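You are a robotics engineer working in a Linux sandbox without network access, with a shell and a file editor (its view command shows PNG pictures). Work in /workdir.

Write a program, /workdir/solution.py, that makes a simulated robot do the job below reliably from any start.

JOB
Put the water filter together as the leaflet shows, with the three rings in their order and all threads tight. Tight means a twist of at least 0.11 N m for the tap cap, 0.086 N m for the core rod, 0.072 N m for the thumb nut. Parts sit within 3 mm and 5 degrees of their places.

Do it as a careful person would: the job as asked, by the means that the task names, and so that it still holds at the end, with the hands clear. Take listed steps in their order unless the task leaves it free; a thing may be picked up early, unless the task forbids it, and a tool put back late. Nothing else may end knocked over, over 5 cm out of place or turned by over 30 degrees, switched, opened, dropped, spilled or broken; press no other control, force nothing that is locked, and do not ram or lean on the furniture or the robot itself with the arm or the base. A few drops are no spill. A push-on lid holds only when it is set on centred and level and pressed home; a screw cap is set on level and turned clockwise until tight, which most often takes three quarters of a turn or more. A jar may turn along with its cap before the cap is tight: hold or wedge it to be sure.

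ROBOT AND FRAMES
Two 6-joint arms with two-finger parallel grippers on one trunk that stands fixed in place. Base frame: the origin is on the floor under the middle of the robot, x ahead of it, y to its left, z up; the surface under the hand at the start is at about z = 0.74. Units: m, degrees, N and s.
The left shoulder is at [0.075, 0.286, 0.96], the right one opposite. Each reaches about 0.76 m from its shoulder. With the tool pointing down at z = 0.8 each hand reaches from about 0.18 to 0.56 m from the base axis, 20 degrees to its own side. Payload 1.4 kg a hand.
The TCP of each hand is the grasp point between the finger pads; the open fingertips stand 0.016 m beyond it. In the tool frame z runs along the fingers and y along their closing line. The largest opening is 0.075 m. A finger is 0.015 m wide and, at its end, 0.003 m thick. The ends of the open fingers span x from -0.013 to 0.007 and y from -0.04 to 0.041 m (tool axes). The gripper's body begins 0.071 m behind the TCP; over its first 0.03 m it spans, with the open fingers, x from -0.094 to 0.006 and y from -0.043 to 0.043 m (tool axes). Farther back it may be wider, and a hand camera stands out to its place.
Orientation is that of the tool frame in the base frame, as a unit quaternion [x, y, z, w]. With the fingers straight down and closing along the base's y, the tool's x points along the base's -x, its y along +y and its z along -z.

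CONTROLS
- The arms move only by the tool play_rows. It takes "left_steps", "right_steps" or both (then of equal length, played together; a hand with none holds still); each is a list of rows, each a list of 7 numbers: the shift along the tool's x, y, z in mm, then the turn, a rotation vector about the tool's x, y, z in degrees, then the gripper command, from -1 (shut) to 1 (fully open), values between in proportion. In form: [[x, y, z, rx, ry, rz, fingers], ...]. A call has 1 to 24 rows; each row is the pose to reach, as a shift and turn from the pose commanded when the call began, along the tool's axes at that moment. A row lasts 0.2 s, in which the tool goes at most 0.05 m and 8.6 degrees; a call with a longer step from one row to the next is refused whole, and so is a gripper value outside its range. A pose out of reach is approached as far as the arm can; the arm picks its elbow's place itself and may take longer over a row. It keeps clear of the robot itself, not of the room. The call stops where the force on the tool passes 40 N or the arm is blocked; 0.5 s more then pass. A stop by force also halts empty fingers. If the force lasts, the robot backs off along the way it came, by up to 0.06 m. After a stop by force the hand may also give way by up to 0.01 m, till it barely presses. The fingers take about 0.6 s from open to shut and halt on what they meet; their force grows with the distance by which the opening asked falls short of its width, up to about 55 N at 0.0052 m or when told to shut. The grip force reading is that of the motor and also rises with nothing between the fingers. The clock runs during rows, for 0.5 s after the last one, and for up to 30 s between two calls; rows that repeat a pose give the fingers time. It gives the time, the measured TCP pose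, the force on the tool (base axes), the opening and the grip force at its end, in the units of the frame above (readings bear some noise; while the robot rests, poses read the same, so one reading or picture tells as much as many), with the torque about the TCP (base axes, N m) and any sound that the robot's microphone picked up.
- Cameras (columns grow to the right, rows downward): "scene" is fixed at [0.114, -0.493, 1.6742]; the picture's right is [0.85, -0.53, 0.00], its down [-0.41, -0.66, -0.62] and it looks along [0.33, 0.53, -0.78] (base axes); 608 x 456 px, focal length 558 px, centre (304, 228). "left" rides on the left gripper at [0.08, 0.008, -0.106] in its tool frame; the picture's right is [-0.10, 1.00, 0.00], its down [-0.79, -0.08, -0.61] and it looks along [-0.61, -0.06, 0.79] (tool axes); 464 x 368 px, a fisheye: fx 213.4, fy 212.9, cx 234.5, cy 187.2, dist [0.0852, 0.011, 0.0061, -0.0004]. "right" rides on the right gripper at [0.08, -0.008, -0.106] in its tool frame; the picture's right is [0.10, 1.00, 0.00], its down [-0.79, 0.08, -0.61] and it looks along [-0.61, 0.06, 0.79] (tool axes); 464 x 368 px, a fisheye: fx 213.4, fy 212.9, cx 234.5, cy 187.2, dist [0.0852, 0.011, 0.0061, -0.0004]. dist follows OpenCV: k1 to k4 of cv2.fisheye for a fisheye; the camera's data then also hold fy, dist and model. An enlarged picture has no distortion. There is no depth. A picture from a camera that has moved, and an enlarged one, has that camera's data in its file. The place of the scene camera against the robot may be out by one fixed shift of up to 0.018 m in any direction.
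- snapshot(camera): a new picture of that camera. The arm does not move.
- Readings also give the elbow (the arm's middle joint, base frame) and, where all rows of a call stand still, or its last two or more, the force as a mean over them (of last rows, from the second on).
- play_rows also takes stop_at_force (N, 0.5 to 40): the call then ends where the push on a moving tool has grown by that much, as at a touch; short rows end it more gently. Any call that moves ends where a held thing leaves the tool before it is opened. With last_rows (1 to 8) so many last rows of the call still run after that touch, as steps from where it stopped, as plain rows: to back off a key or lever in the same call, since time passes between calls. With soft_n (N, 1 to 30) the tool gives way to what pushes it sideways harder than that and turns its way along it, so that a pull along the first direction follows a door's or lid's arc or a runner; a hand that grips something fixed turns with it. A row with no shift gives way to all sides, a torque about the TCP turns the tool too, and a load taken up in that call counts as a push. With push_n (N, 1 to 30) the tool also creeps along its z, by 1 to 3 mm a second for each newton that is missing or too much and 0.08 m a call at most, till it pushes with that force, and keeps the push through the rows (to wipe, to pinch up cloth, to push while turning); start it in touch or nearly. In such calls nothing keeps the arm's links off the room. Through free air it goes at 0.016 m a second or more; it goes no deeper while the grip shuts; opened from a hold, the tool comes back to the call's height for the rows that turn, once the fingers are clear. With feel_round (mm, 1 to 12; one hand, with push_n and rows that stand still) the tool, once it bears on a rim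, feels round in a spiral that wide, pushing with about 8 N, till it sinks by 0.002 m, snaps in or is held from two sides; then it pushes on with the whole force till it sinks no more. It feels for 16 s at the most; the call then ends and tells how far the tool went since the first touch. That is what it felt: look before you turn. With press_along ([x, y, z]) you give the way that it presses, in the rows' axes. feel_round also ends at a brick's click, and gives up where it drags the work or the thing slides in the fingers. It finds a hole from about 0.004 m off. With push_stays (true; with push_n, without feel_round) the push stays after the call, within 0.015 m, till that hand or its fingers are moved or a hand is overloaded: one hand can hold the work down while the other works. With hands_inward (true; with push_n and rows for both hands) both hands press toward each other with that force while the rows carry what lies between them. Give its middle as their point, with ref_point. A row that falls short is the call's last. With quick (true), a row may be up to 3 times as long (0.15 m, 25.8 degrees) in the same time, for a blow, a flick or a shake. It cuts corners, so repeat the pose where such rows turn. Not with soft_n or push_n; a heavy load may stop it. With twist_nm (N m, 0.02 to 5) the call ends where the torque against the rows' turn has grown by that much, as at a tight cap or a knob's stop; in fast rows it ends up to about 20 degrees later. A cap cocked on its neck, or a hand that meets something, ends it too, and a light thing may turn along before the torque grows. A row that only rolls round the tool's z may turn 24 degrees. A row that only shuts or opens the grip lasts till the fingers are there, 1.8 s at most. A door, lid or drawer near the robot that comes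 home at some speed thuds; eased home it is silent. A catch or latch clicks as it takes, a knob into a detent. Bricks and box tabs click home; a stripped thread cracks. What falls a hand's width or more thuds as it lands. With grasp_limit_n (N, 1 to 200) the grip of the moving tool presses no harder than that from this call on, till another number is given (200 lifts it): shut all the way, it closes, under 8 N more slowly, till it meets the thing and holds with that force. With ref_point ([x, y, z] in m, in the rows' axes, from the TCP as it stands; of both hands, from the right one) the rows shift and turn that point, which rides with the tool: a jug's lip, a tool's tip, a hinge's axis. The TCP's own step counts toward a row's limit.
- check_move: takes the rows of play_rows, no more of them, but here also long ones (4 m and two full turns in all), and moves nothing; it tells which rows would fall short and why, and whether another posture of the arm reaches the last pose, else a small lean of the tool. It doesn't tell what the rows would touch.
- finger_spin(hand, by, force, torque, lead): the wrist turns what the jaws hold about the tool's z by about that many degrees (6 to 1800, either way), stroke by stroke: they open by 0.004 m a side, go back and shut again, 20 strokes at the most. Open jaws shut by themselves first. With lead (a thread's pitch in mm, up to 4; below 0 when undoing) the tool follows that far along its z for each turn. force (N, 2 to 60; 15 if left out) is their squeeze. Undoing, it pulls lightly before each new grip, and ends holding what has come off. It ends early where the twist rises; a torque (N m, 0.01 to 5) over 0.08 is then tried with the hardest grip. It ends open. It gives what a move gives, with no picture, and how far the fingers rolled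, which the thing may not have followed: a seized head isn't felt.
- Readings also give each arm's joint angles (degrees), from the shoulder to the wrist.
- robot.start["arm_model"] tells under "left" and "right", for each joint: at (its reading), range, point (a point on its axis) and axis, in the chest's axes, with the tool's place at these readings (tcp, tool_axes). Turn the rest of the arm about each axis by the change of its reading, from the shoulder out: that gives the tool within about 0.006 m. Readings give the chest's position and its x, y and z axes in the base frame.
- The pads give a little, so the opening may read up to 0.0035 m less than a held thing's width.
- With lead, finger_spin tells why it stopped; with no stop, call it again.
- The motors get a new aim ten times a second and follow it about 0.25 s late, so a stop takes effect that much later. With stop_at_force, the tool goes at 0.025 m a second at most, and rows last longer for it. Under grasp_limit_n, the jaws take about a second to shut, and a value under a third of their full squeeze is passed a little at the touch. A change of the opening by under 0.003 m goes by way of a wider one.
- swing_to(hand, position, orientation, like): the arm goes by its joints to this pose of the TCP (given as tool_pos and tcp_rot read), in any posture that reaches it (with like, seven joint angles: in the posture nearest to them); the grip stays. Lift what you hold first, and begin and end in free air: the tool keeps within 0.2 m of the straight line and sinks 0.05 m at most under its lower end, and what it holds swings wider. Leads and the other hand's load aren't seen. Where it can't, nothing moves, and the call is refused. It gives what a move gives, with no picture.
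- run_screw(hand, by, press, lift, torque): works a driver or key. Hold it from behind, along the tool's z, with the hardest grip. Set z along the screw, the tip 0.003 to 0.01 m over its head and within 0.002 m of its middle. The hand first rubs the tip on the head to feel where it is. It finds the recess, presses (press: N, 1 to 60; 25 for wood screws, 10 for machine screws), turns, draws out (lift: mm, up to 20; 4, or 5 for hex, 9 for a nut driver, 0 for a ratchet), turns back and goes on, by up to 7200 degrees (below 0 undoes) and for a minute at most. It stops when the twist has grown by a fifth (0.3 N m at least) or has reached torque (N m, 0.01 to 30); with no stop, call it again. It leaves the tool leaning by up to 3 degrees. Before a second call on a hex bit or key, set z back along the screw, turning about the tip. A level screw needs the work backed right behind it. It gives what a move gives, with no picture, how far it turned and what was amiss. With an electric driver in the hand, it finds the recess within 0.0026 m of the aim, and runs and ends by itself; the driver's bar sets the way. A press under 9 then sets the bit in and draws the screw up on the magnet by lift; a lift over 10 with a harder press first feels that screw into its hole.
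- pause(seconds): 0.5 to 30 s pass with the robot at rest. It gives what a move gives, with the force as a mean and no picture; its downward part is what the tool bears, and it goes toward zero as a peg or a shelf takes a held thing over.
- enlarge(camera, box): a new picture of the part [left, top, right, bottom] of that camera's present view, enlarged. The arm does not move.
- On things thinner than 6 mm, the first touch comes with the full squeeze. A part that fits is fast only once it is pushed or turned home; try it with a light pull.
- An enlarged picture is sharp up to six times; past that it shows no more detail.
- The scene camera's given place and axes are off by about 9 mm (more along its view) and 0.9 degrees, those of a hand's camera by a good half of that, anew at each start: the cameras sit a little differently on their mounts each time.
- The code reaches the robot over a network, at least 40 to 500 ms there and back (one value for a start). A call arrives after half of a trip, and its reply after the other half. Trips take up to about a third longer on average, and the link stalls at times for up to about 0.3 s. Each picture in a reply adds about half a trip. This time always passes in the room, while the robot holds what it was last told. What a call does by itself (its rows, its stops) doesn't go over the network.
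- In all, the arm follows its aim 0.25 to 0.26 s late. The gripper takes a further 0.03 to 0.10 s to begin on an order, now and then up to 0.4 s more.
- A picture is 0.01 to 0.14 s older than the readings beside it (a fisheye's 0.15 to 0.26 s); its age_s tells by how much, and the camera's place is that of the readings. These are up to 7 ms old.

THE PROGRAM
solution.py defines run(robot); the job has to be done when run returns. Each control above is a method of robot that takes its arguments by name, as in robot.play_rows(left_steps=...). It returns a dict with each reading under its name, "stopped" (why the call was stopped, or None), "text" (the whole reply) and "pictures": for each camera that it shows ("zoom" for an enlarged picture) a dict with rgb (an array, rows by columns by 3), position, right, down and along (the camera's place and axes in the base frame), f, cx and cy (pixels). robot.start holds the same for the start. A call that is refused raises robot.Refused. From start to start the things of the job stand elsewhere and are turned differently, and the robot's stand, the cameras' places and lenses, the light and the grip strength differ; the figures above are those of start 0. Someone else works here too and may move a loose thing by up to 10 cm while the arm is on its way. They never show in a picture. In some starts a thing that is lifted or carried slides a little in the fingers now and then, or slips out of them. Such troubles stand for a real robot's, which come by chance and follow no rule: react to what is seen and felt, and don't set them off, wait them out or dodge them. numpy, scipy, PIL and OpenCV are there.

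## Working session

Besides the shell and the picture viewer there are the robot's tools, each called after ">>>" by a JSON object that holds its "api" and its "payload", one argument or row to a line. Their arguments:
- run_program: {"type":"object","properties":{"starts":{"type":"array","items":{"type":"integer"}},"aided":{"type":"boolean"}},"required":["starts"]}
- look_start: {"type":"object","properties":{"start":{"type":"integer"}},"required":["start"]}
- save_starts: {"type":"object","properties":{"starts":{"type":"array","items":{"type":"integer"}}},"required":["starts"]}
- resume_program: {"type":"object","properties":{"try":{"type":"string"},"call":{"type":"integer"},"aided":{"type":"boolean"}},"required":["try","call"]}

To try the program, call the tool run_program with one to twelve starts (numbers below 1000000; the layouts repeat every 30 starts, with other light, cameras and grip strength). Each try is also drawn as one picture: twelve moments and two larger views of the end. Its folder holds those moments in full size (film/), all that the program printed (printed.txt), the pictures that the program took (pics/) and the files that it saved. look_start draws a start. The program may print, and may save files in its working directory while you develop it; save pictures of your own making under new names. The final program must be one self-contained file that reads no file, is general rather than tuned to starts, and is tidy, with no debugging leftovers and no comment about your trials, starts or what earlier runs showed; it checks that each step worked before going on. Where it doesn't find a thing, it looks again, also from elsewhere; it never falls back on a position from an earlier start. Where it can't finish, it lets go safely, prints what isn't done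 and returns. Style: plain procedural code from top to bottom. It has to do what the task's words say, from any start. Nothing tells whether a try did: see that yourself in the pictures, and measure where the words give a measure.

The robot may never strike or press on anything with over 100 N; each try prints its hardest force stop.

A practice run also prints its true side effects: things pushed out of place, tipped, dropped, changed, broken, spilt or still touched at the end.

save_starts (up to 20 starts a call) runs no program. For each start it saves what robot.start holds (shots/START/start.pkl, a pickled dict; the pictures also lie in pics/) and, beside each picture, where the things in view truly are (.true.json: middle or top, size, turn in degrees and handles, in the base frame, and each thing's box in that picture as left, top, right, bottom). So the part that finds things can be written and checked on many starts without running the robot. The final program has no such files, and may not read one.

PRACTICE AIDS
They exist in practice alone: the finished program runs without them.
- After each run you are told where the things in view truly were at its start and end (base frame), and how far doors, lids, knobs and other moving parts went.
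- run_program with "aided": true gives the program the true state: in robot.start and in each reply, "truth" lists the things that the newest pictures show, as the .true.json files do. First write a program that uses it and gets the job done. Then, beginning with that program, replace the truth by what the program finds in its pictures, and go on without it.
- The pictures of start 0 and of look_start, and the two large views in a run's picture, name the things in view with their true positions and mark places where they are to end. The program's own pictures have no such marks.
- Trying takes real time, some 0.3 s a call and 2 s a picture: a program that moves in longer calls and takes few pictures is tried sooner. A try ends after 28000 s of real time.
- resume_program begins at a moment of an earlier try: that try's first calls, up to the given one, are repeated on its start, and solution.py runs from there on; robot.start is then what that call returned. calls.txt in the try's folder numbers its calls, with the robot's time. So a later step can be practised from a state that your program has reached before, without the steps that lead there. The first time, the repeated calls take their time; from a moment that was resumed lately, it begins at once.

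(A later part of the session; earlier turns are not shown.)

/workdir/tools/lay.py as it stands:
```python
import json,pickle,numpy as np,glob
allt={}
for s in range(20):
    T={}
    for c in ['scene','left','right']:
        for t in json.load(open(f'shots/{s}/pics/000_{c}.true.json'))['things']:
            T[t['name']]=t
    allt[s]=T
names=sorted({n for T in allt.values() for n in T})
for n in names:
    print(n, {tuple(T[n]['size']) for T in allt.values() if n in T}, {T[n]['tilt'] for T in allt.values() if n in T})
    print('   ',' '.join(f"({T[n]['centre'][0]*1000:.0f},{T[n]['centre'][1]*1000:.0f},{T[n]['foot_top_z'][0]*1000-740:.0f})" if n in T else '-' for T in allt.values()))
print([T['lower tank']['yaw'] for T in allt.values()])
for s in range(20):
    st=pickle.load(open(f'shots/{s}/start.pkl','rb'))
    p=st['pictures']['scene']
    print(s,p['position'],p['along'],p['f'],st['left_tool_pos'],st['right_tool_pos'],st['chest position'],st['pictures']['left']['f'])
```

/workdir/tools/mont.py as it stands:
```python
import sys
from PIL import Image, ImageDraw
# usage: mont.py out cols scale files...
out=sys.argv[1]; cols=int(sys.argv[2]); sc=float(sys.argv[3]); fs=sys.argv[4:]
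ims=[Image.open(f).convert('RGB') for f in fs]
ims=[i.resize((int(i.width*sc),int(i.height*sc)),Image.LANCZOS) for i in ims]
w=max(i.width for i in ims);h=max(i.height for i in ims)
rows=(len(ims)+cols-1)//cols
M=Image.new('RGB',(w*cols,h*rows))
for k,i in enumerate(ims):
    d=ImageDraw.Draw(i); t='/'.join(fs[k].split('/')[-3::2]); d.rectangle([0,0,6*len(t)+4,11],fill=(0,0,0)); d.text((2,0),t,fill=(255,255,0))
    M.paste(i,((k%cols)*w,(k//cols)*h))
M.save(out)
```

```bash
cd /workdir && d=$(ls -d runs/* | tail -1); cat $d/printed.txt | cut -c1-900; ls $d $d/pics
```

```text
/workdir/runs/003_start0 2
left cmd [ 280.  400. 1000.] err [-4.4 -0.8  0. ] [0.46 0.57 0.11] F [-3.4, -1.7, -1.7] T [0.02, 0.05, 0.06] gap 0.075 None 3.0
time: 3.0
left_tool_pos: [0.2756, 0.3992, 1.0]
left_tcp_rot: [-0.001, 1.0, 0.004, -0.005]
left_wrist_force: [-3.4, -1.7, -1.7]
left_ft_torque: [0.02, 0.05, 0.06]
left_finger_gap: 0.075
left_gripper_force: 0.1
left_joint angles: [-20.5, 1.7, 0.0, 98.5, 80.2, 90.7, -20.5]
left_elbow: [0.086, 0.3101, 1.2239]
right_tool_pos: [0.2514, -0.4773, 0.9805]
right_tcp_rot: [0.001, 1.0, -0.006, -0.001]
right_wrist_force: [-0.1, -0.3, -0.7]
right_ft_torque: [-0.01, 0.0, 0.04]
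right_finger_gap: 0.075
right_gripper_force: 0.2
right_joint angles: [-36.7, 4.6, 0.0, 99.7, 75.4, 90.6, -36.6]
right_elbow: [0.093, -0.3239, 1.2231]
left joints allow a turn about the tool's z of: [100.0, -150.0]
chest position: [0.0, 0.0, 0.9601]
chest axes: [[1.0, 0.0, 0.0], [0.0, 1.0, 0.0], [0.0, 0.0, 1.0]] dict_keys([]) dict_keys(['stopped', 'text', 'time', 'left_tool_pos', 'left_tcp_rot', 'left_wrist_force', 'left_ft_torque', 'left_finger_gap', 'left_gripper_force', 'left_joint angles', 'left_elbow', 'right_tool_pos', 'right_tcp_rot', 'right_wrist_force', 'right_ft_torque', 'right_finger_gap', 'right_gripper_force', 'right_joint angles', 'right_elbow', "left joints allow a turn about the tool's z of", 'chest position', 'chest axes', 'truth', 'pictures'])
right cmd [ 340. -200. 1000.] err [-1.4 -2.7  0.8] [ 0.15 -0.21 -0.08] F [-4.9, -1.6, -2.1] T [0.06, -0.06, 0.04] gap 0.075 None 5.5
taken dict_keys(['stopped', 'text', 'taken', 'truth', 'pictures'])
1.68 times; it has an f, cx and cy of its own dict_keys(['stopped', 'text', '1.68 times; it has an f, cx and cy of its own', 'truth', 'pictures']) {'zoom': {'position': array([ 0.2666, -0.2383,  1.1072]), 'right': array([-0.4312,  0.9022,  0.0027]), 'down': array([0.7111, 0.338 , 0.6165]), 'along': array([ 0.5553,  0.2678, -0.7874]), 'f': 358.6, 'cx': 237.7, 'cy': 307.0, 'age_s': 0.238}} {'right': {'position': array([ 0.2665, -0.2384,  1.1073]), 'right': array([-0.431 ,  0.9024,  0.0024]), 'down': array([0.7114, 0.3381, 0.6161]), 'along': array([ 0.5551,  0.2672, -0.7877]), 'f': 213.4, 'cx': 234.5, 'cy': 187.2, 'fy': 212.9, 'dist': array([ 0.0852,  0.011 ,  0.0061, -0.0004]), 'model': 'fisheye', 'age_s': 0.261}}
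right cmd [465.  18. 950.] err [ -69.4 -122.3   29.4] [ 0.65 -0.66 -5.76] F [-4.8, -3.9, -3.5] T [0.05, 0.0, 0.02] gap 0.075 None 7.3
{'zoom': {'position': array([ 0.3252, -0.1463,  1.0853]), 'right': array([-0.5001,  0.866 ,  0.0052]), 'down': array([0.6779, 0.3876, 0.6246]), 'along': array([ 0.539 ,  0.3159, -0.7809]), 'f': 339.4, 'cx': 237.7, 'cy': 366.7, 'age_s': 0.236}} {'right': {'position': array([ 0.3252, -0.1463,  1.0853]), 'right': array([-0.5   ,  0.866 ,  0.0052]), 'down': array([0.6779, 0.3876, 0.6246]), 'along': array([ 0.5389,  0.3158, -0.7809]), 'f': 213.4, 'cx': 234.5, 'cy': 187.2, 'fy': 212.9, 'dist': array([ 0.0852,  0.011 ,  0.0061, -0.0004]), 'model': 'fisheye', 'age_s': 0.259}}
{'zoom': {'position': array([ 0.3252, -0.1463,  1.0852]), 'right': array([-0.5001,  0.866 ,  0.0053]), 'down': array([0.6778, 0.3876, 0.6247]), 'along': array([ 0.539 ,  0.3159, -0.7809]), 'f': 108.2, 'cx': 231.8, 'cy': 231.8, 'age_s': 0.236}}
{'zoom': {'position': array([ 0.3252, -0.1463,  1.0852]), 'right': array([-0.5001,  0.8659,  0.0053]), 'down': array([0.6778, 0.3876, 0.6247]), 'along': array([ 0.539 ,  0.316 , -0.7808]), 'f': 1243.7, 'cx': 207.4, 'cy': 453.2, 'age_s': 0.246}}
{'zoom': {'position': array([ 0.3252, -0.1463,  1.0853]), 'right': array([-0.5001,  0.8659,  0.0052]), 'down': array([0.6778, 0.3876, 0.6247]), 'along': array([ 0.539 ,  0.316 , -0.7808]), 'f': 770.9, 'cx': 229.9, 'cy': 416.9, 'age_s': 0.255}}
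right cmd [466.  18. 950.] err [ -69.2 -121.6   28.1] [ 0.65 -0.66 -5.76] F [-4.4, -3.3, -1.9] T [0.03, -0.03, 0.04] gap 0.075 None 8.7
right cmd [467.  18. 950.] err [ -69.4 -121.7   28.1] [ 0.62 -0.55 -5.76] F [-4.4, -2.0, -2.9] T [0.05, -0.01, 0.0] gap 0.075 None 9.4
right cmd [468.  18. 950.] err [ -70.3 -121.6   28.2] [ 0.62 -0.55 -5.76] F [-5.6, -3.2, -1.6] T [0.04, -0.02, 0.01] gap 0.075 None 10.2
right cmd [469.  18. 950.] err [ -70.4 -121.5   26.8] [ 0.59 -0.43 -5.76] F [-4.5, -3.1, -2.8] T [0.05, -0.01, 0.0] gap 0.075 None 11.0
right cmd [470.  18. 950.] err [ -70.6 -121.2   26.6] [ 0.62 -0.55 -5.87] F [-5.7, -2.8, -2.0] T [0.03, 0.0, -0.01] gap 0.075 None 11.8
right cmd [469.  18. 950.] err [ -69.8 -120.7   26.7] [ 0.62 -0.55 -5.76] F [-1.5, -0.7, 0.5] T [0.02, 0.01, 0.03] gap 0.075 None 12.5
right cmd [468.  18. 950.] err [ -68.9 -120.7   26.8] [ 0.62 -0.55 -5.76] F [-0.1, -0.4, -0.3] T [0.0, 0.0, 0.03] gap 0.075 None 13.3
right cmd [467.  18. 950.] err [ -67.7 -120.4   27.2] [ 0.62 -0.55 -5.76] F [1.7, 0.6, 1.0] T [0.04, 0.02, 0.02] gap 0.075 None 14.1
right cmd [466.  18. 950.] err [ -68.  -121.7   25.4] [ 0.53 -0.21 -5.76] F [-2.1, -0.8, -0.8] T [-0.03, 0.02, -0.06] gap 0.075 None 14.9
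right cmd [465.  18. 950.] err [ -67.3 -121.2   25.5] [ 0.42 -0.24 -5.76] F [3.0, 0.6, 0.2] T [0.05, 0.01, 0.02] gap 0.075 None 15.6
right cmd [464.  18. 950.] err [ -67.6 -121.6   24.1] [ 0.3   0.2  -5.63] F [7.4, 2.7, 2.5] T [-0.01, 0.03, 0.01] gap 0.075 None 16.4
right cmd [463.  18. 950.] err [ -67.5 -121.6   23.5] [ 0.16  0.28 -5.63] F [7.7, 2.8, 3.3] T [0.01, 0.05, 0.05] gap 0.075 None 17.2
right cmd [464.  18. 950.] err [ -68.7 -121.8   23.2] [ 0.13  0.39 -5.63] F [3.2, 1.1, 0.7] T [0.0, 0.03, 0.01] gap 0.075 None 18.0
right cmd [465.  18. 950.] err [ -69.8 -122.    23.2] [-0.01  0.47 -5.63] F [-5.0, -3.9, -3.0] T [0.05, 0.0, 0.04] gap 0.075 None 18.8
right cmd [465.  19. 950.] err [ -69.5 -122.7   23.6] [ 0.16  0.28 -5.63] F [-2.6, -1.0, -2.5] T [0.04, -0.02, 0.02] gap 0.075 None 19.5
right cmd [465.  20. 950.] err [ -69.2 -122.6   24.5] [ 0.3   0.2  -5.63] F [-2.7, -1.6, -2.1] T [0.02, 0.03, 0.04] gap 0.075 None 20.3
right cmd [465.  21. 950.] err [ -69.2 -123.5   24.5] [ 0.3   0.2  -5.63] F [-2.5, -2.8, -2.4] T [0.02, -0.02, 0.03] gap 0.075 None 21.1
right cmd [465.  22. 950.] err [ -68.4 -123.2   26.1] [ 0.42 -0.24 -5.63] F [-4.4, -2.9, -1.3] T [-0.03, 0.0, 0.03] gap 0.075 None 21.9
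right cmd [465.  23. 950.] err [ -69.1 -122.9   26.6] [ 0.56 -0.32 -5.63] F [-0.2, -0.8, -0.2] T [0.02, 0.01, 0.03] gap 0.075 None 22.6
right cmd [465.  22. 950.] err [ -69.1 -122.    26.5] [ 0.56 -0.32 -5.63] F [-1.1, -0.3, -0.4] T [0.02, 0.02, 0.02] gap 0.075 None 23.4
right cmd [465.  21. 950.] err [ -68.9 -121.2   26.5] [ 0.56 -0.32 -5.63] F [0.1, 0.5, -0.2] T [0.03, -0.02, 0.03] gap 0.075 None 24.2
right cmd [465.  20. 950.] err [ -68.9 -120.3   26.5] [ 0.56 -0.32 -5.63] F [-0.6, -0.2, 0.4] T [-0.03, 0.02, -0.02] gap 0.075 None 25.0
right cmd [465.  19. 950.] err [ -68.5 -119.7   26.4] [ 0.56 -0.32 -5.76] F [-0.4, -0.6, 0.4] T [0.03, -0.01, 0.0] gap 0.075 None 25.8
right cmd [465.  18. 950.] err [ -68.2 -119.    26.5] [ 0.45 -0.35 -5.76] F [2.7, 0.9, 0.5] T [-0.01, 0.03, -0.02] gap 0.075 None 26.5
right cmd [465.  17. 950.] err [ -68.1 -118.6   26.5] [ 0.45 -0.35 -5.76] F [2.2, 1.9, 1.4] T [0.02, 0.02, -0.03] gap 0.075 None 27.3
right cmd [465.  16. 950.] err [ -69.1 -118.5   25.3] [ 0.33  0.09 -5.76] F [3.3, 1.8, 2.0] T [0.02, 0.03, -0.02] gap 0.075 None 28.1
right cmd [465.  17. 950.] err [ -69.1 -119.5   25.3] [ 0.33  0.09 -5.76] F [3.2, 1.5, 1.1] T [0.01, 0.06, -0.02] gap 0.075 None 28.9
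right cmd [465.  18. 950.] err [ -69.3 -120.2   25.2] [ 0.33  0.09 -5.76] F [0.8, 0.3, 0.5] T [0.01, -0.01, -0.01] gap 0.075 None 29.6
right cmd [465.  18. 951.] err [ -69.5 -120.1   24.3] [ 0.33  0.09 -5.76] F [-2.1, -1.4, -0.8] T [0.01, 0.02, 0.01] gap 0.075 None 30.4
right cmd [465.  18. 952.] err [ -69.5 -120.    23.3] [ 0.33  0.09 -5.76] F [-1.3, -0.3, -1.4] T [0.01, -0.01, -0.01] gap 0.075 None 31.2
right cmd [465.  18. 953.] err [ -69.7 -119.8   22.2] [ 0.33  0.09 -5.76] F [-2.2, -1.7, -2.1] T [0.0, -0.03, 0.02] gap 0.075 None 32.0
right cmd [465.  18. 954.] err [ -70.1 -120.5   21.4] [ 0.19  0.17 -5.76] F [-1.0, -0.3, -1.6] T [-0.01, -0.08, -0.01] gap 0.075 None 32.7
right cmd [465.  18. 955.] err [ -70.5 -120.1   20.3] [ 0.19  0.17 -5.76] F [-2.4, -0.6, -2.7] T [0.02, -0.02, -0.02] gap 0.075 None 33.5
right cmd [465.  18. 954.] err [ -70.2 -120.5   21.6] [ 0.19  0.17 -5.76] F [1.0, 0.3, -1.1] T [0.03, 0.0, 0.0] gap 0.075 None 34.3
right cmd [465.  18. 953.] err [ -70.1 -120.4   22.5] [ 0.19  0.17 -5.76] F [-0.4, -0.3, -1.0] T [-0.01, -0.02, -0.03] gap 0.075 None 35.1
right cmd [465.  18. 952.] err [ -70.  -120.3   23.5] [ 0.33  0.09 -5.76] F [0.2, 0.3, -0.9] T [0.0, 0.01, -0.02] gap 0.075 None 35.9
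right cmd [465.  18. 951.] err [ -69.8 -119.9   24.2] [ 0.33  0.09 -5.76] F [-3.0, -1.6, -0.5] T [0.03, -0.01, -0.01] gap 0.075 None 36.6
right cmd [465.  18. 950.] err [ -69.1 -119.7   25.3] [ 0.36 -0.02 -5.76] F [3.0, 2.1, 1.8] T [-0.01, 0.04, 0.01] gap 0.075 None 37.4
right cmd [465.  18. 949.] err [ -69.1 -119.8   26.2] [ 0.36 -0.02 -5.76] F [2.3, 1.4, 0.9] T [0.03, 0.01, -0.04] gap 0.075 None 38.2
right cmd [465.  18. 948.] err [ -69.4 -120.2   25.1] [ 0.33  0.09 -5.76] F [3.0, 2.5, 1.9] T [-0.01, 0.04, -0.01] gap 0.075 None 39.0
right cmd [465.  18. 949.] err [ -69.7 -120.2   24.1] [ 0.3   0.2  -5.65] F [-4.2, -1.7, -2.0] T [0.05, -0.02, -0.01] gap 0.075 None 39.7
right cmd [465.  18. 950.] err [ -69.8 -120.3   23.3] [ 0.19  0.17 -5.65] F [-1.6, -0.7, -2.3] T [0.04, -0.01, 0.01] gap 0.075 None 40.5
right cmd [465.  18. 950.] err [ -68.9 -120.    24.6] [ 0.25 -0.05 -5.76] F [2.4, 1.6, 1.6] T [0.02, 0.0, 0.01] gap 0.0 None 41.7
[('play_rows', 6.99), ('play_rows', 5.73), ('snapshot', 1.99), ('enlarge', 2.57), ('play_rows', 3.7), ('snapshot', 2.01), ('enlarge', 1.64), ('enlarge', 1.73), ('enlarge', 1.61), ('enlarge', 2.1), ('play_rows', 1.58), ('play_rows', 1.16), ('play_rows', 1.96), ('play_rows', 0.74), ('play_rows', 2.43), ('play_rows', 0.78), ('play_rows', 1.88), ('play_rows', 1.58), ('play_rows', 1.6), ('play_rows', 1.6), ('play_rows', 0.97), ('play_rows', 2.32), ('play_rows', 0.9), ('play_rows', 0.96), ('play_rows', 1.71), ('play_rows', 1.03), ('play_rows', 1.58), ('play_rows', 1.56), ('play_rows', 2.84), ('play_rows', 1.11), ('play_rows', 1.51), ('play_rows', 1.5), ('play_rows', 1.98), ('play_rows', 1.67), ('play_rows', 1.58), ('play_rows', 1.85), ('play_rows', 2.32), ('play_rows', 1.28), ('play_rows', 2.69), ('play_rows', 2.3), ('play_rows', 1.85), ('play_rows',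 1.54), ('play_rows', 1.78), ('play_rows', 1
runs/003_start0:
calls.txt
film
film.png
log.pkl
pics
printed.txt
solution.py

runs/003_start0/pics:
000_left.json
000_left.png
000_right.json
000_right.png
000_scene.json
000_scene.png
004_right.json
004_right.png
005_zoom.json
005_zoom.png
007_right.json
007_right.png
008_zoom.json
008_zoom.png
009_zoom.json
009_zoom.png
010_zoom.json
010_zoom.png
011_zoom.json
011_zoom.png
061_right.json
061_right.png
062_zoom.json
062_zoom.png
```

```bash
cd /workdir && python3 -c "
import pickle
L=pickle.load(open('runs/003_start0/log.pkl','rb'))
print(L[4][2]['text']);print(L[4][1]); print(L[10][2]['text'][-300:]); print(L[5][2]['truth'][:2])
"; python3 tools/mont.py tmp/m.png 3 1 runs/003_start0/pics/0{04_right,05_zoom,07_right,08_zoom,09_zoom,10_zoom,11_zoom,61_right,62_zoom}.png
```

```text
time: 7.3
left_tool_pos: [0.2758, 0.3993, 1.0001]
left_tcp_rot: [-0.001, 1.0, 0.003, -0.004]
left_wrist_force: [-2.3, -2.5, -2.1]
left_ft_torque: [0.01, 0.03, 0.03]
left_finger_gap: 0.075
left_gripper_force: 0.1
left_joint angles: [-20.6, 1.7, 0.0, 98.4, 80.2, 90.6, -20.5]
left_elbow: [0.086, 0.3101, 1.2239]
right_tool_pos: [0.3956, -0.1043, 0.9794]
right_tcp_rot: [-0.21, 0.978, 0.004, 0.007]
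right_wrist_force: [-4.8, -3.9, -3.5]
right_ft_torque: [0.05, 0.0, 0.02]
right_finger_gap: 0.075
right_gripper_force: 0.0
right_joint angles: [29.5, 37.6, 0.0, 54.4, 87.0, 89.7, 5.2]
right_elbow: [0.218, -0.2111, 1.169]
right hand out of reach, approached as far as the arm can: row 5 (row 5: joint 4 at its end (1 is at the shoulder); short by 0.027 m and 1.0 degrees)
right joints allow a turn about the tool's z of: [110.0, -130.0]
chest position: [0.0, 0.0, 0.9601]
chest axes: [[1.0, 0.0, 0.0], [0.0, 1.0, 0.0], [0.0, 0.0, 1.0]]
{'right_steps': [[-21.33577431591493, 18.01116371284661, 5.555555555555564, -1.360718665719281e-16, -8.74955760733463e-32, -1.1111111111111105, 1.0], [-42.67154863182986, 36.02232742569322, 11.111111111111128, -2.721437331438562e-16, -1.749911521466926e-31, -2.222222222222221, 1.0], [-64.00732294774478, 54.03349113853983, 16.666666666666693, -4.0821559971578427e-16, -2.624867282200389e-31, -3.3333333333333317, 1.0], [-85.34309726365971, 72.04465485138644, 22.222222222222257, -5.442874662877124e-16, -3.499823042933852e-31, -4.444444444444442, 1.0], [-106.67887157957465, 90.05581856423305, 27.77777777777782, -6.803593328596405e-16, -4.374778803667315e-31, -5.555555555555553, 1.0], [-128.01464589548956, 108.06698227707966, 33.333333333333385, -8.164311994315685e-16, -5.249734564400778e-31, -6.666666666666663, 1.0], [-149.3504202114045, 126.07814598992627, 38.88888888888895, -9.525030660034966e-16, -6.1246903251342405e-31, -7.777777777777773, 1.0], [-170.68619452731943, 144.08930970277288, 44.444444444444514, -1.0885749325754247e-15, -6.999646085867704e-31, -8.888888888888884, 1.0], [-192.02196884323436, 162.1004734156195, 50.00000000000008, -1.2246467991473529e-15, -7.874601846601167e-31, -9.999999999999995, 1.0]]}
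r_gap: 0.075
right_gripper_force: 0.1
right_joint angles: [29.5, 38.1, 0.0, 54.0, 87.0, 89.7, 5.2]
right_elbow: [0.219, -0.2099, 1.1681]
right joints allow a turn about the tool's z of: [110.0, -120.0]
chest position: [0.0, 0.0, 0.9601]
chest axes: [[1.0, 0.0, 0.0], [0.0, 1.0, 0.0], [0.0, 0.0, 1.0]]
[{'name': 'lower tank', 'centre': [0.445, 0.021, 0.823], 'size': [0.144, 0.19, 0.167], 'yaw': -97.0, 'tilt': 0, 'foot_top_z': [0.74, 0.907]}, {'name': 'tap plunger', 'centre': [0.31, -0.071, 0.758], 'size': [0.012, 0.012, 0.036], 'yaw': -123.0, 'tilt': 0, 'foot_top_z': [0.74, 0.776]}]
```

View /workdir/tmp/m.png

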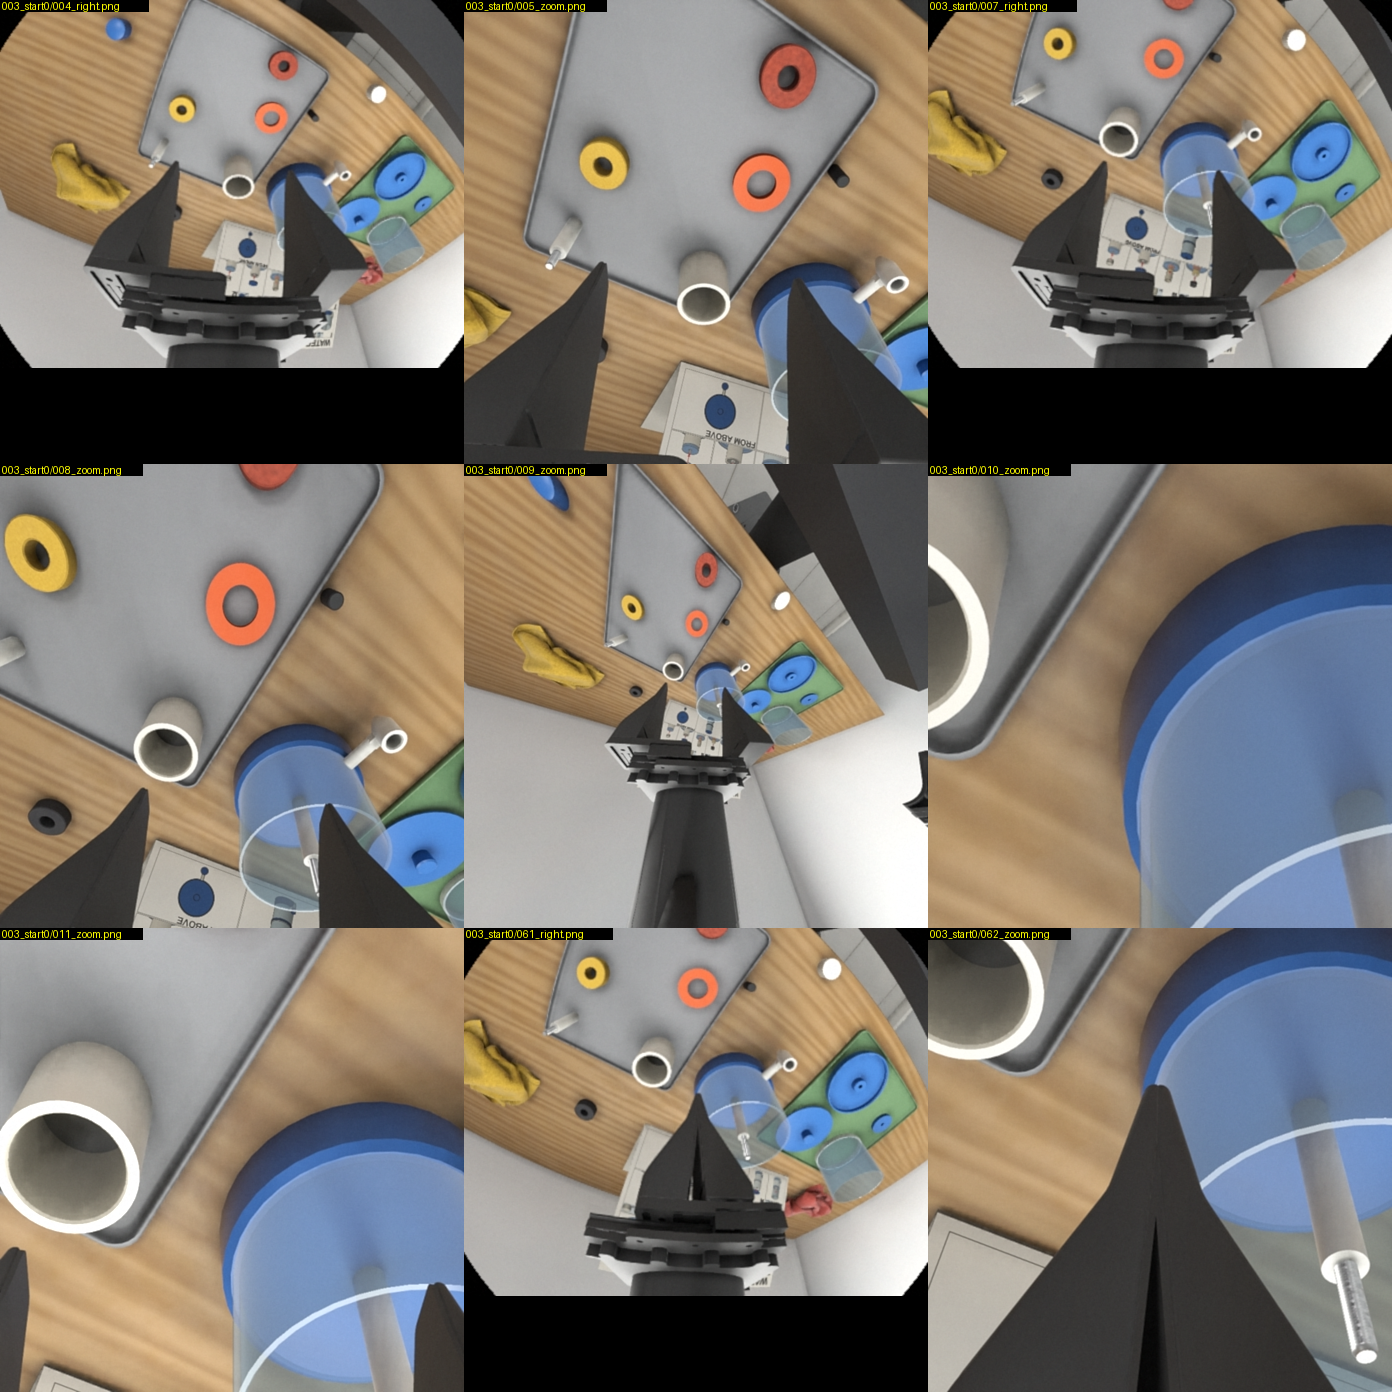

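View /workdir/runs/003_start0/film.png

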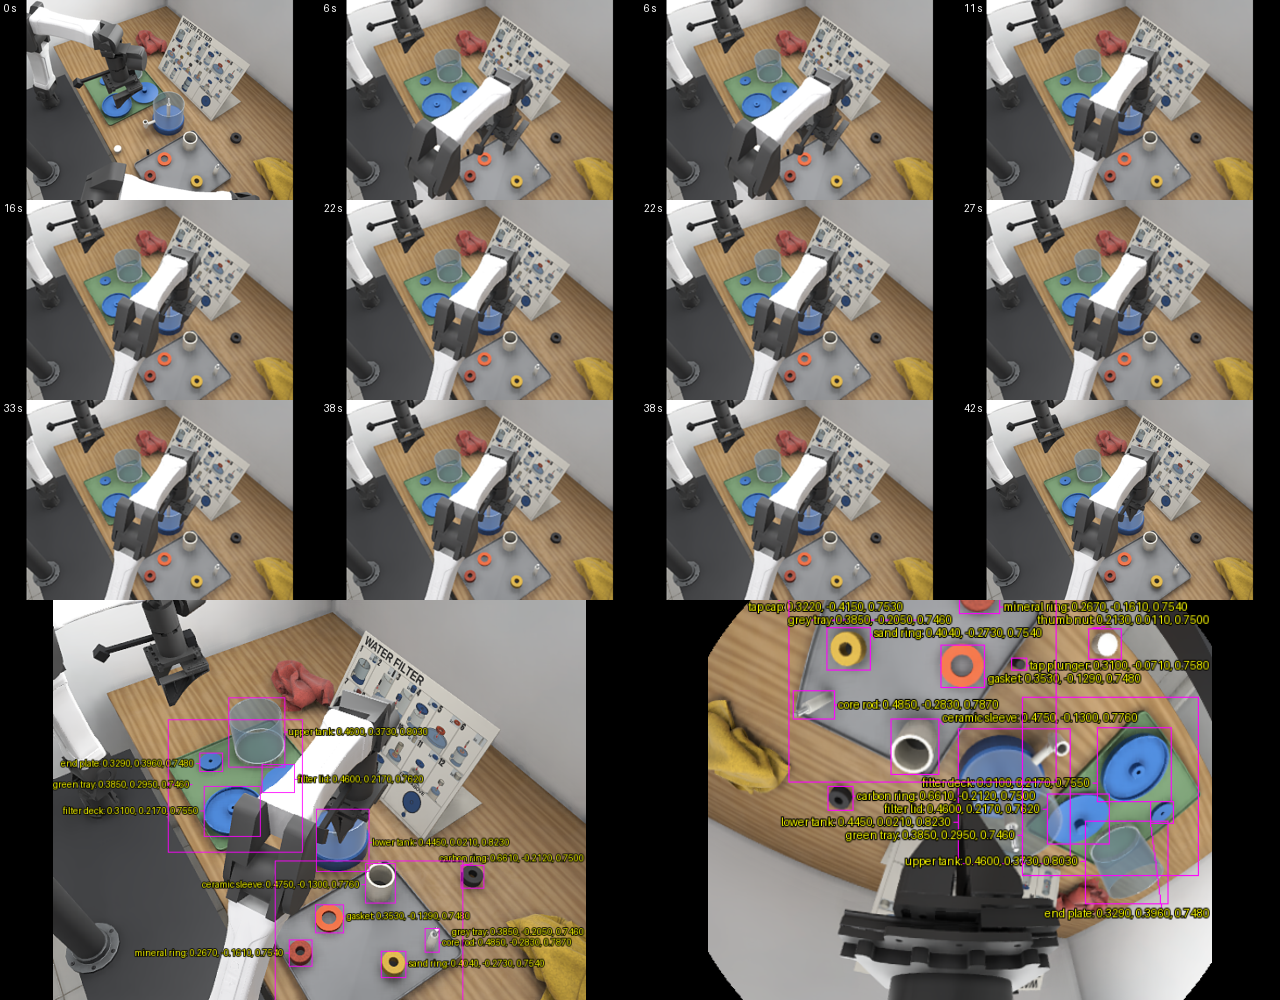

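```bash
cd /workdir && cat > tools/kin.py <<'EOF'
import numpy as np, pickle
from scipy.spatial.transform import Rotation as Rot
def rotv(v):
    t=np.linalg.norm(v)
    if t<1e-12: return np.eye(3)
    k=v/t;K=np.array([[0,-k[2],k[1]],[k[2],0,-k[0]],[-k[1],k[0],0]])
    return np.eye(3)+np.sin(t)*K+(1-np.cos(t))*K@K
def load(st):
    M={}
    C=np.array(st['chest position']);A=np.array(st['chest axes']).T
    for h in('left','right'):
        m=st['arm_model'][h];idx=[0,1,3,4,5,6]
        ax=np.array(m['axis'])[idx]; ax/=np.linalg.norm(ax,axis=1)[:,None]
        M[h]=dict(at=np.radians(m['at'])[idx],rng=np.radians(m['range'])[idx],pt=np.array(m['point'])[idx]@A.T+C,ax=ax@A.T,tcp=A@m['tcp']+C,R=A@Rot.from_matrix(np.array(m['tool_axes']).T).as_matrix())
    return M
def fk(m,q):
    R=np.eye(3);t=np.zeros(3);P=[];A=[]
    for i in range(6):
        p=R@m['pt'][i]+t;a=R@m['ax'][i];P.append(p);A.append(a)
        D=rotv(a*(q[i]-m['at'][i]));R=D@R;t=D@(t-p)+p
    return R@m['tcp']+t,R@m['R'],np.array(P),np.array(A)
def ik(m,p,R,q=None):
    q=np.array(m['at'] if q is None else q)
    for it in range(60):
        x,Q,P,A=fk(m,q)
        e=np.r_[p-x,0.3*Rot.from_matrix(R@Q.T).as_rotvec()]
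        if np.linalg.norm(e)<1e-5: break
        J=np.r_[np.cross(A,x-P).T,0.3*A.T]
        d=np.linalg.solve(J.T@J+1e-5*np.eye(6),J.T@e)
        q+=d*min(1,0.3/np.abs(d).max())
    return q,np.linalg.norm(e)
def down(yaw=0,pitch=0):
    return (Rot.from_euler('z',yaw,degrees=True)*Rot.from_euler('y',180-pitch,degrees=True)).as_matrix()
if __name__=='__main__':
    np.set_printoptions(precision=4,suppress=True,linewidth=200)
    for s in (0,1):
      st=pickle.load(open(f'shots/{s}/start.pkl','rb'));M=load(st)
      for h in M:
        print(h,*fk(M[h],np.radians([0,0,90,0,90,0])),sep='\n')
    m=M['right']
    for yaw in (0,90):
      for pitch in (0,5,10,20,30,45,60):
        out=[]
        for z in (0.75,0.8,0.85,0.9,0.95,0.98,1.0,1.03,1.06,1.1):
            ok=[];q=np.radians([0,20,90,60,90,0])
            for r in np.arange(0.1,0.8,0.01):
                R=down(0,pitch)@Rot.from_euler('z',yaw,degrees=True).as_matrix()
                q1,e=ik(m,np.array([0.06+r,-0.3,z]),R,q)
                if e<1e-4 and np.all(q1>m['rng'][:,0]+.02) and np.all(q1<m['rng'][:,1]-.02): ok.append(r);q=q1
            out.append(f'{z}:{min(ok):.2f}-{max(ok):.2f}' if ok else f'{z}:none')
        print(yaw,pitch,*out)
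EOF
python3 tools/kin.py
```

```text
left
[0.5652 0.3003 1.2401]
[[-0.     -0.0005  1.    ]
 [ 0.      1.      0.0005]
 [-1.      0.     -0.    ]]
[[0.0599 0.3    0.9192]
 [0.0799 0.3    0.9601]
 [0.0799 0.3    1.2241]
 [0.3249 0.3001 1.2841]
 [0.3988 0.3002 1.3236]
 [0.4342 0.3002 1.2841]]
[[ 0.      0.     -1.    ]
 [-0.0005  1.      0.    ]
 [-0.0005  1.      0.    ]
 [-0.0005  1.      0.    ]
 [ 0.      0.      1.    ]
 [-1.     -0.0005  0.    ]]
right
[ 0.5653 -0.2998  1.2401]
[[ 0.0001 -0.0003  1.    ]
 [-0.0001  1.      0.0003]
 [-1.     -0.0001  0.0001]]
[[ 0.0601 -0.3     0.9192]
 [ 0.0801 -0.2999  0.9601]
 [ 0.0801 -0.3     1.2241]
 [ 0.3251 -0.2999  1.2841]
 [ 0.3991 -0.2999  1.3237]
 [ 0.4344 -0.2998  1.2842]]
[[ 0.      0.      1.    ]
 [-0.0003  1.      0.    ]
 [-0.0003  1.      0.    ]
 [-0.0003  1.      0.    ]
 [ 0.0001 -0.0001 -1.    ]
 [ 1.      0.0003  0.0001]]
left
[0.5653 0.3    1.2401]
[[-0.0001  0.0001  1.    ]
 [ 0.0001  1.     -0.0001]
 [-1.      0.0001 -0.0001]]
[[0.06   0.3    0.9191]
 [0.08   0.2999 0.96  ]
 [0.08   0.3    1.224 ]
 [0.325  0.2999 1.284 ]
 [0.399  0.2999 1.3236]
 [0.4343 0.2999 1.284 ]]
[[ 0.      0.     -1.    ]
 [ 0.      1.      0.    ]
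 [ 0.      1.     -0.    ]
 [ 0.      1.     -0.    ]
 [ 0.0001 -0.      1.    ]
 [-1.      0.      0.0001]]
right
[ 0.5653 -0.3     1.24  ]
[[-0.      0.      1.    ]
 [ 0.0001  1.     -0.    ]
 [-1.      0.0001 -0.    ]]
[[ 0.06   -0.3     0.9191]
 [ 0.08   -0.3     0.96  ]
 [ 0.0801 -0.3     1.224 ]
 [ 0.325  -0.2999  1.284 ]
 [ 0.399  -0.3     1.3235]
 [ 0.4343 -0.2999  1.284 ]]
[[ 0.      0.      1.    ]
 [-0.0001  1.      0.    ]
 [-0.0001  1.     -0.    ]
 [-0.0001  1.     -0.    ]
 [-0.     -0.     -1.    ]
 [ 1.     -0.     -0.0001]]
0 0 0.75:0.10-0.49 0.8:0.10-0.48 0.85:0.10-0.47 0.9:0.10-0.45 0.95:0.10-0.41 0.98:0.10-0.37 1.0:0.11-0.34 1.03:0.22-0.23 1.06:none 1.1:none
0 5 0.75:0.10-0.51 0.8:0.10-0.50 0.85:0.10-0.49 0.9:0.10-0.47 0.95:0.10-0.44 0.98:0.10-0.41 1.0:0.10-0.39 1.03:0.15-0.33 1.06:none 1.1:none
0 10 0.75:0.11-0.53 0.8:0.10-0.52 0.85:0.10-0.51 0.9:0.10-0.50 0.95:0.10-0.47 0.98:0.10-0.45 1.0:0.10-0.43 1.03:0.12-0.39 1.06:0.19-0.32 1.1:none
0 20 0.75:0.15-0.57 0.8:0.11-0.57 0.85:0.10-0.56 0.9:0.10-0.54 0.95:0.10-0.52 0.98:0.10-0.50 1.0:0.10-0.49 1.03:0.10-0.46 1.06:0.13-0.43 1.1:0.21-0.35
0 30 0.75:0.19-0.61 0.8:0.16-0.61 0.85:0.10-0.60 0.9:0.10-0.58 0.95:0.10-0.56 0.98:0.10-0.55 1.0:0.10-0.54 1.03:0.10-0.52 1.06:0.10-0.49 1.1:0.13-0.45
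0 45 0.75:0.25-0.67 0.8:0.24-0.67 0.85:0.14-0.66 0.9:0.12-0.65 0.95:0.10-0.63 0.98:0.10-0.62 1.0:0.10-0.61 1.03:0.10-0.59 1.06:0.10-0.57 1.1:0.10-0.54
0 60 0.75:0.33-0.71 0.8:0.30-0.72 0.85:0.29-0.72 0.9:0.19-0.71 0.95:0.16-0.70 0.98:0.14-0.69 1.0:0.12-0.68 1.03:0.10-0.66 1.06:0.10-0.65 1.1:0.10-0.62
90 0 0.75:0.10-0.53 0.8:0.10-0.52 0.85:0.10-0.51 0.9:0.10-0.49 0.95:0.10-0.45 0.98:0.11-0.42 1.0:0.14-0.38 1.03:0.26-0.27 1.06:none 1.1:none
90 5 0.75:0.12-0.55 0.8:0.10-0.54 0.85:0.10-0.53 0.9:0.10-0.52 0.95:0.10-0.49 0.98:0.10-0.46 1.0:0.12-0.43 1.03:0.18-0.38 1.06:none 1.1:none
90 10 0.75:0.14-0.57 0.8:0.10-0.57 0.85:0.10-0.56 0.9:0.10-0.54 0.95:0.10-0.52 0.98:0.10-0.49 1.0:0.11-0.48 1.03:0.15-0.44 1.06:0.21-0.38 1.1:none
90 20 0.75:0.19-0.61 0.8:0.16-0.61 0.85:0.10-0.60 0.9:0.10-0.58 0.95:0.10-0.56 0.98:0.10-0.55 1.0:0.10-0.54 1.03:0.12-0.52 1.06:0.15-0.49 1.1:0.21-0.43
90 30 0.75:0.23-0.65 0.8:0.21-0.65 0.85:0.10-0.64 0.9:0.10-0.63 0.95:0.10-0.61 0.98:0.10-0.60 1.0:0.11-0.59 1.03:0.12-0.57 1.06:0.13-0.55 1.1:0.16-0.51
90 45 0.75:0.27-0.70 0.8:0.28-0.70 0.85:0.10-0.70 0.9:0.10-0.69 0.95:0.12-0.67 0.98:0.13-0.66 1.0:0.13-0.65 1.03:0.14-0.64 1.06:0.14-0.62 1.1:0.15-0.60
90 60 0.75:0.11-0.73 0.8:0.10-0.74 0.85:0.10-0.11 0.9:0.10-0.73 0.95:0.14-0.73 0.98:0.15-0.72 1.0:0.15-0.71 1.03:0.15-0.70 1.06:0.16-0.69 1.1:0.16-0.67
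```

```bash
cd /workdir
cat > tools/k2.py <<'EOF'
import numpy as np
from scipy.spatial.transform import Rotation as Rot
BASE={'left':np.array([0.06,0.3,0.96]),'right':np.array([0.06,-0.3,0.96])}
L1=0.264;L2=np.hypot(.245,.06);A2=np.arctan2(.06,.245)
LO=np.radians([-140,-88,2,-88,-88,-118]);HI=np.radians([140,118,175,88,88,118])
def rz(a):c,s=np.cos(a),np.sin(a);return np.array([[c,-s,0],[s,c,0],[0,0,1]])
def ry(a):c,s=np.cos(a),np.sin(a);return np.array([[c,0,s],[0,1,0],[-s,0,c]])
def rx(a):c,s=np.cos(a),np.sin(a);return np.array([[1,0,0],[0,c,-s],[0,s,c]])
def fk(h,q):
    R=rz(q[0]);p=BASE[h]+R@[.02,0,0]
    R=R@ry(q[1]);p=p+R@[0,0,L1]
    R=R@ry(q[2]-np.pi/2);p=p+R@[.245,0,.06]
    R=R@ry(q[3]);p=p+R@[.074,0,0]
    R=R@rz(q[4])@rx(q[5]);p=p+R@[.1663,0,-.044]
    return p,R@ry(np.pi/2)
def ik(h,p,R):
    w=p-.1663*R[:,2]-.044*R[:,0]-BASE[h]
    q1=np.arctan2(w[1],w[0]);B=rz(-q1);w=B@w;T=B@R@ry(-np.pi/2)
    z=T[:,0];pit=np.arctan2(-z[2],z[0]);q5=np.arcsin(np.clip(z[1],-1,1))
    X=rz(-q5)@ry(-pit)@T;q6=np.arctan2(X[2,1],X[1,1])
    x=w[0]-.02-.074*np.cos(pit);y=w[2]+.074*np.sin(pit);d=np.hypot(x,y)
    c=(d*d-L1*L1-L2*L2)/(2*L1*L2)
    if abs(c)>1:return None
    b=np.arccos(c);q2=np.arctan2(x,y)-np.arctan2(L2*np.sin(b),L1+L2*np.cos(b));q3=b+A2
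    return np.array([q1,q2,q3,pit-q2-q3+np.pi/2,q5,q6])
def margin(h,p,R):
    q=ik(h,np.array(p),R)
    return -99 if q is None else np.degrees(min((q-LO).min(),(HI-q).min(),q[2]-A2-.1))
def down(yaw=0,pitch=0):
    return rz(np.radians(yaw))@ry(np.radians(180-pitch))
def qread(h,r):
    a=np.array(r[h+'_joint angles'])[[0,1,3,4,5,6]];a[4]-=90
    return a*([-1,1,1,1,1,-1] if h=='left' else [1,1,1,1,-1,1])
EOF
cat > tmp/a.py <<'EOF'
import sys;sys.path.insert(0,'tools')
from k2 import *
import pickle
np.set_printoptions(precision=2,suppress=True,linewidth=200)
L=pickle.load(open('runs/003_start0/log.pkl','rb'))
p=np.array([.34,-.2,1.0]);R=down(20)
def app(p,R,row): return p+R@np.array(row[:3])/1000,R@Rot.from_rotvec(row[3:6],degrees=True).as_matrix()
p,R=app(p,R,L[4][1]['right_steps'][3])
for l in L[10:-2]:
    p,R=app(p,R,l[1]['right_steps'][-1]);r=l[2]
    pm=np.array(r['right_tool_pos']);qm=np.degrees(ik('right',pm,Rot.from_quat(r['right_tcp_rot']).as_matrix()));qc=np.degrees(ik('right',p,R))
    print((pm-p)*1000,qc,qread('right',r),qc-qm)
EOF
python3 tmp/a.py
```

```text
[ 0.25 -0.39  0.32] [29.72 39.3  52.15 88.55 -0.    5.28] [29.5 38.1 54.  87.   0.3  5.2] [ 0.16  1.2  -1.78  1.48 -0.2  -0.05]
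[ 0.05 -0.4   0.32] [29.65 39.58 51.68 88.74 -0.    5.2 ] [29.5 38.4 53.5 87.3  0.3  5.2] [ 0.16  1.12 -1.67  1.34 -0.23 -0.05]
[-0.84 -0.2   0.42] [29.57 39.87 51.2  88.94 -0.    5.12] [29.5 38.4 53.5 87.3  0.3  5.2] [ 0.08  1.35 -2.03  1.48 -0.23 -0.13]
[-0.94 -0.   -0.98] [29.49 40.15 50.71 89.13 -0.    5.05] [29.4 38.8 53.1 87.4  0.3  5.2] [ 0.06  1.31 -2.31  1.69 -0.27 -0.15]
[-1.13  0.4  -1.18] [29.42 40.44 50.22 89.34 -0.    4.97] [29.4 39.  52.7 87.5  0.3  5.2] [ 0.    1.48 -2.64  1.95 -0.23 -0.32]
[-0.34  0.8  -1.08] [29.49 40.15 50.71 89.13 -0.    5.05] [29.5 39.  52.8 87.4  0.3  5.2] [-0.    1.16 -2.06  1.7  -0.23 -0.21]
[ 0.56  0.7  -0.98] [29.57 39.87 51.2  88.94 -0.    5.12] [29.5 39.  52.8 87.5  0.3  5.2] [ 0.07  0.89 -1.59  1.5  -0.23 -0.14]
[ 1.75  0.9  -0.58] [29.65 39.58 51.68 88.74 -0.    5.2 ] [29.5 38.9 52.8 87.4  0.3  5.2] [ 0.12  0.47 -0.79  1.12 -0.23 -0.09]
[ 1.45 -0.49 -2.38] [29.72 39.3  52.15 88.55 -0.    5.28] [29.4 38.9 53.2 87.4  0.3  5.2] [ 0.3   0.47 -1.26  1.26 -0.34  0.09]
[ 2.14 -0.09 -2.28] [29.8  39.02 52.61 88.36 -0.    5.35] [29.5 38.9 53.3 87.4  0.3  5.2] [ 0.26  0.14 -0.69  0.98 -0.23  0.05]
[ 1.84 -0.59 -3.68] [29.87 38.75 53.07 88.18 -0.    5.43] [29.6 38.9 53.7 87.4  0.3  5.2] [ 0.33 -0.19 -0.54  0.73 -0.36  0.26]
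[ 1.94 -0.68 -4.28] [29.95 38.48 53.52 88.   -0.    5.51] [29.6 38.8 54.  87.3  0.3  5.2] [ 0.32 -0.36 -0.43  0.64 -0.29  0.25]
[ 0.74 -0.79 -4.58] [29.87 38.75 53.07 88.18 -0.    5.43] [29.6 38.9 54.1 87.3  0.3  5.2] [ 0.27 -0.12 -0.91  0.77 -0.32  0.2 ]
[-0.36 -0.89 -4.58] [29.8  39.02 52.61 88.36 -0.    5.35] [29.6 38.9 54.  87.5  0.3  5.2] [ 0.18  0.02 -1.18  0.75 -0.25  0.11]
[-0.15 -1.58 -4.18] [29.91 39.22 52.28 88.5  -0.    5.46] [29.6 38.9 53.9 87.4  0.3  5.2] [ 0.29  0.4  -1.66  1.12 -0.29  0.22]
[ 0.05 -1.48 -3.28] [30.01 39.42 51.95 88.63 -0.    5.57] [29.7 38.9 53.6 87.5  0.3  5.3] [ 0.32  0.46 -1.54  1.08 -0.36  0.25]
[-0.05 -2.37 -3.28] [30.12 39.62 51.61 88.77 -0.    5.68] [29.7 38.9 53.6 87.4  0.3  5.3] [ 0.41  0.65 -1.85  1.2  -0.36  0.34]
[ 0.66 -2.07 -1.68] [30.23 39.82 51.27 88.91 -0.    5.78] [29.8 38.9 53.1 87.5  0.3  5.5] [ 0.37  0.88 -1.8   1.35 -0.22  0.3 ]
[-0.14 -1.77 -1.18] [30.33 40.03 50.93 89.05 -0.    5.89] [30.  38.9 53.1 87.5  0.3  5.7] [ 0.31  1.23 -2.25  1.6  -0.3   0.24]
[-0.04 -0.87 -1.28] [30.23 39.82 51.27 88.91 -0.    5.78] [30.  38.9 53.1 87.5  0.3  5.6] [ 0.22  1.05 -1.97  1.49 -0.3   0.14]
[ 0.25 -0.07 -1.28] [30.12 39.62 51.61 88.77 -0.    5.68] [30.  38.9 53.1 87.5  0.3  5.6] [ 0.15  0.83 -1.59  1.34 -0.3   0.07]
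[ 0.35  0.82 -1.28] [30.01 39.42 51.95 88.63 -0.    5.57] [30.  38.9 53.1 87.5  0.3  5.6] [ 0.05  0.64 -1.28  1.21 -0.3  -0.02]
[ 0.85  1.42 -1.38] [29.91 39.22 52.28 88.5  -0.    5.46] [29.9 38.9 53.  87.5  0.3  5.6] [ 0.03  0.41 -0.9   1.08 -0.3  -0.18]
[ 1.24  2.11 -1.28] [29.8  39.02 52.61 88.36 -0.    5.35] [29.8 38.9 53.1 87.5  0.3  5.6] [-0.07  0.12 -0.4   0.83 -0.19 -0.28]
[ 1.44  2.51 -1.28] [29.69 38.83 52.94 88.23 -0.    5.25] [29.8 38.9 53.1 87.5  0.3  5.6] [-0.1  -0.01 -0.19  0.74 -0.19 -0.31]
[ 0.54  2.6  -2.48] [29.58 38.64 53.26 88.1  -0.    5.14] [29.7 38.9 53.5 87.5  0.3  5.5] [-0.12 -0.27 -0.11  0.49 -0.33 -0.32]
[ 0.44  1.61 -2.48] [29.69 38.83 52.94 88.23 -0.    5.25] [29.7 38.9 53.5 87.5  0.3  5.5] [-0.01 -0.08 -0.44  0.62 -0.33 -0.22]
[ 0.14  0.91 -2.58] [29.8  39.02 52.61 88.36 -0.    5.35] [29.8 38.9 53.5 87.5  0.3  5.5] [ 0.05  0.13 -0.81  0.78 -0.33 -0.16]
[-0.06  1.01 -3.48] [29.8  39.1  52.26 88.65 -0.    5.35] [29.8 38.9 53.5 87.6  0.3  5.5] [ 0.03  0.24 -1.2   1.06 -0.33 -0.18]
[-0.06  1.11 -4.48] [29.8  39.17 51.9  88.93 -0.    5.35] [29.8 38.9 53.5 87.6  0.3  5.5] [ 0.02  0.3  -1.53  1.34 -0.33 -0.19]
[-0.26  1.31 -5.58] [29.8  39.25 51.53 89.22 -0.    5.35] [29.8 38.9 53.5 87.6  0.3  5.6] [-0.02  0.41 -1.97  1.67 -0.33 -0.23]
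[-0.66  0.61 -6.38] [29.8  39.33 51.16 89.5  -0.    5.35] [29.8 38.9 53.4 87.8  0.3  5.5] [ 0.    0.52 -2.36  1.8  -0.25 -0.2 ]
[-1.06  1.01 -7.48] [29.8  39.42 50.79 89.8  -0.    5.35] [29.9 38.9 53.4 87.7  0.3  5.6] [-0.07  0.66 -2.85  2.16 -0.25 -0.27]
[-0.76  0.61 -6.18] [29.8  39.33 51.16 89.5  -0.    5.35] [29.8 38.8 53.4 87.8  0.3  5.5] [-0.    0.53 -2.34  1.77 -0.25 -0.21]
[-0.66  0.71 -5.28] [29.8  39.25 51.53 89.22 -0.    5.35] [29.8 38.9 53.4 87.7  0.3  5.5] [-0.01  0.41 -1.93  1.48 -0.25 -0.21]
[-0.56  0.81 -4.28] [29.8  39.17 51.9  88.93 -0.    5.35] [29.8 38.8 53.4 87.7  0.3  5.5] [ 0.02  0.48 -1.79  1.41 -0.33 -0.19]
[-0.36  1.21 -3.58] [29.8  39.1  52.26 88.65 -0.    5.35] [29.8 38.9 53.4 87.7  0.3  5.6] [-0.02  0.3  -1.33  1.13 -0.33 -0.22]
[ 0.34  1.41 -2.48] [29.8  39.02 52.61 88.36 -0.    5.35] [29.8 38.8 53.5 87.5  0.3  5.5] [-0.01  0.13 -0.77  0.85 -0.29 -0.21]
[ 0.34  1.31 -1.58] [29.8  38.95 52.96 88.08 -0.    5.35] [29.8 38.8 53.5 87.5  0.3  5.5] [ 0.01  0.09 -0.48  0.61 -0.29 -0.2 ]
[ 0.04  0.91 -2.68] [29.8  38.88 53.31 87.81 -0.    5.35] [29.8 38.8 54.  87.1  0.3  5.5] [ 0.05  0.16 -0.87  0.82 -0.33 -0.16]
[-0.26  0.91 -3.68] [29.8  38.95 52.96 88.08 -0.    5.35] [29.8 38.9 53.9 87.2  0.3  5.6] [ 0.03  0.17 -1.14  0.97 -0.36 -0.07]
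[-0.36  0.81 -4.48] [29.8  39.02 52.61 88.36 -0.    5.35] [29.8 38.8 53.9 87.3  0.3  5.5] [-0.01  0.22 -1.42  1.16 -0.25 -0.1 ]
[ 0.54  1.11 -3.18] [29.8  39.02 52.61 88.36 -0.    5.35] [29.8 38.8 53.7 87.3  0.2  5.5] [-0.    0.13 -0.92  0.97 -0.18 -0.21]
```

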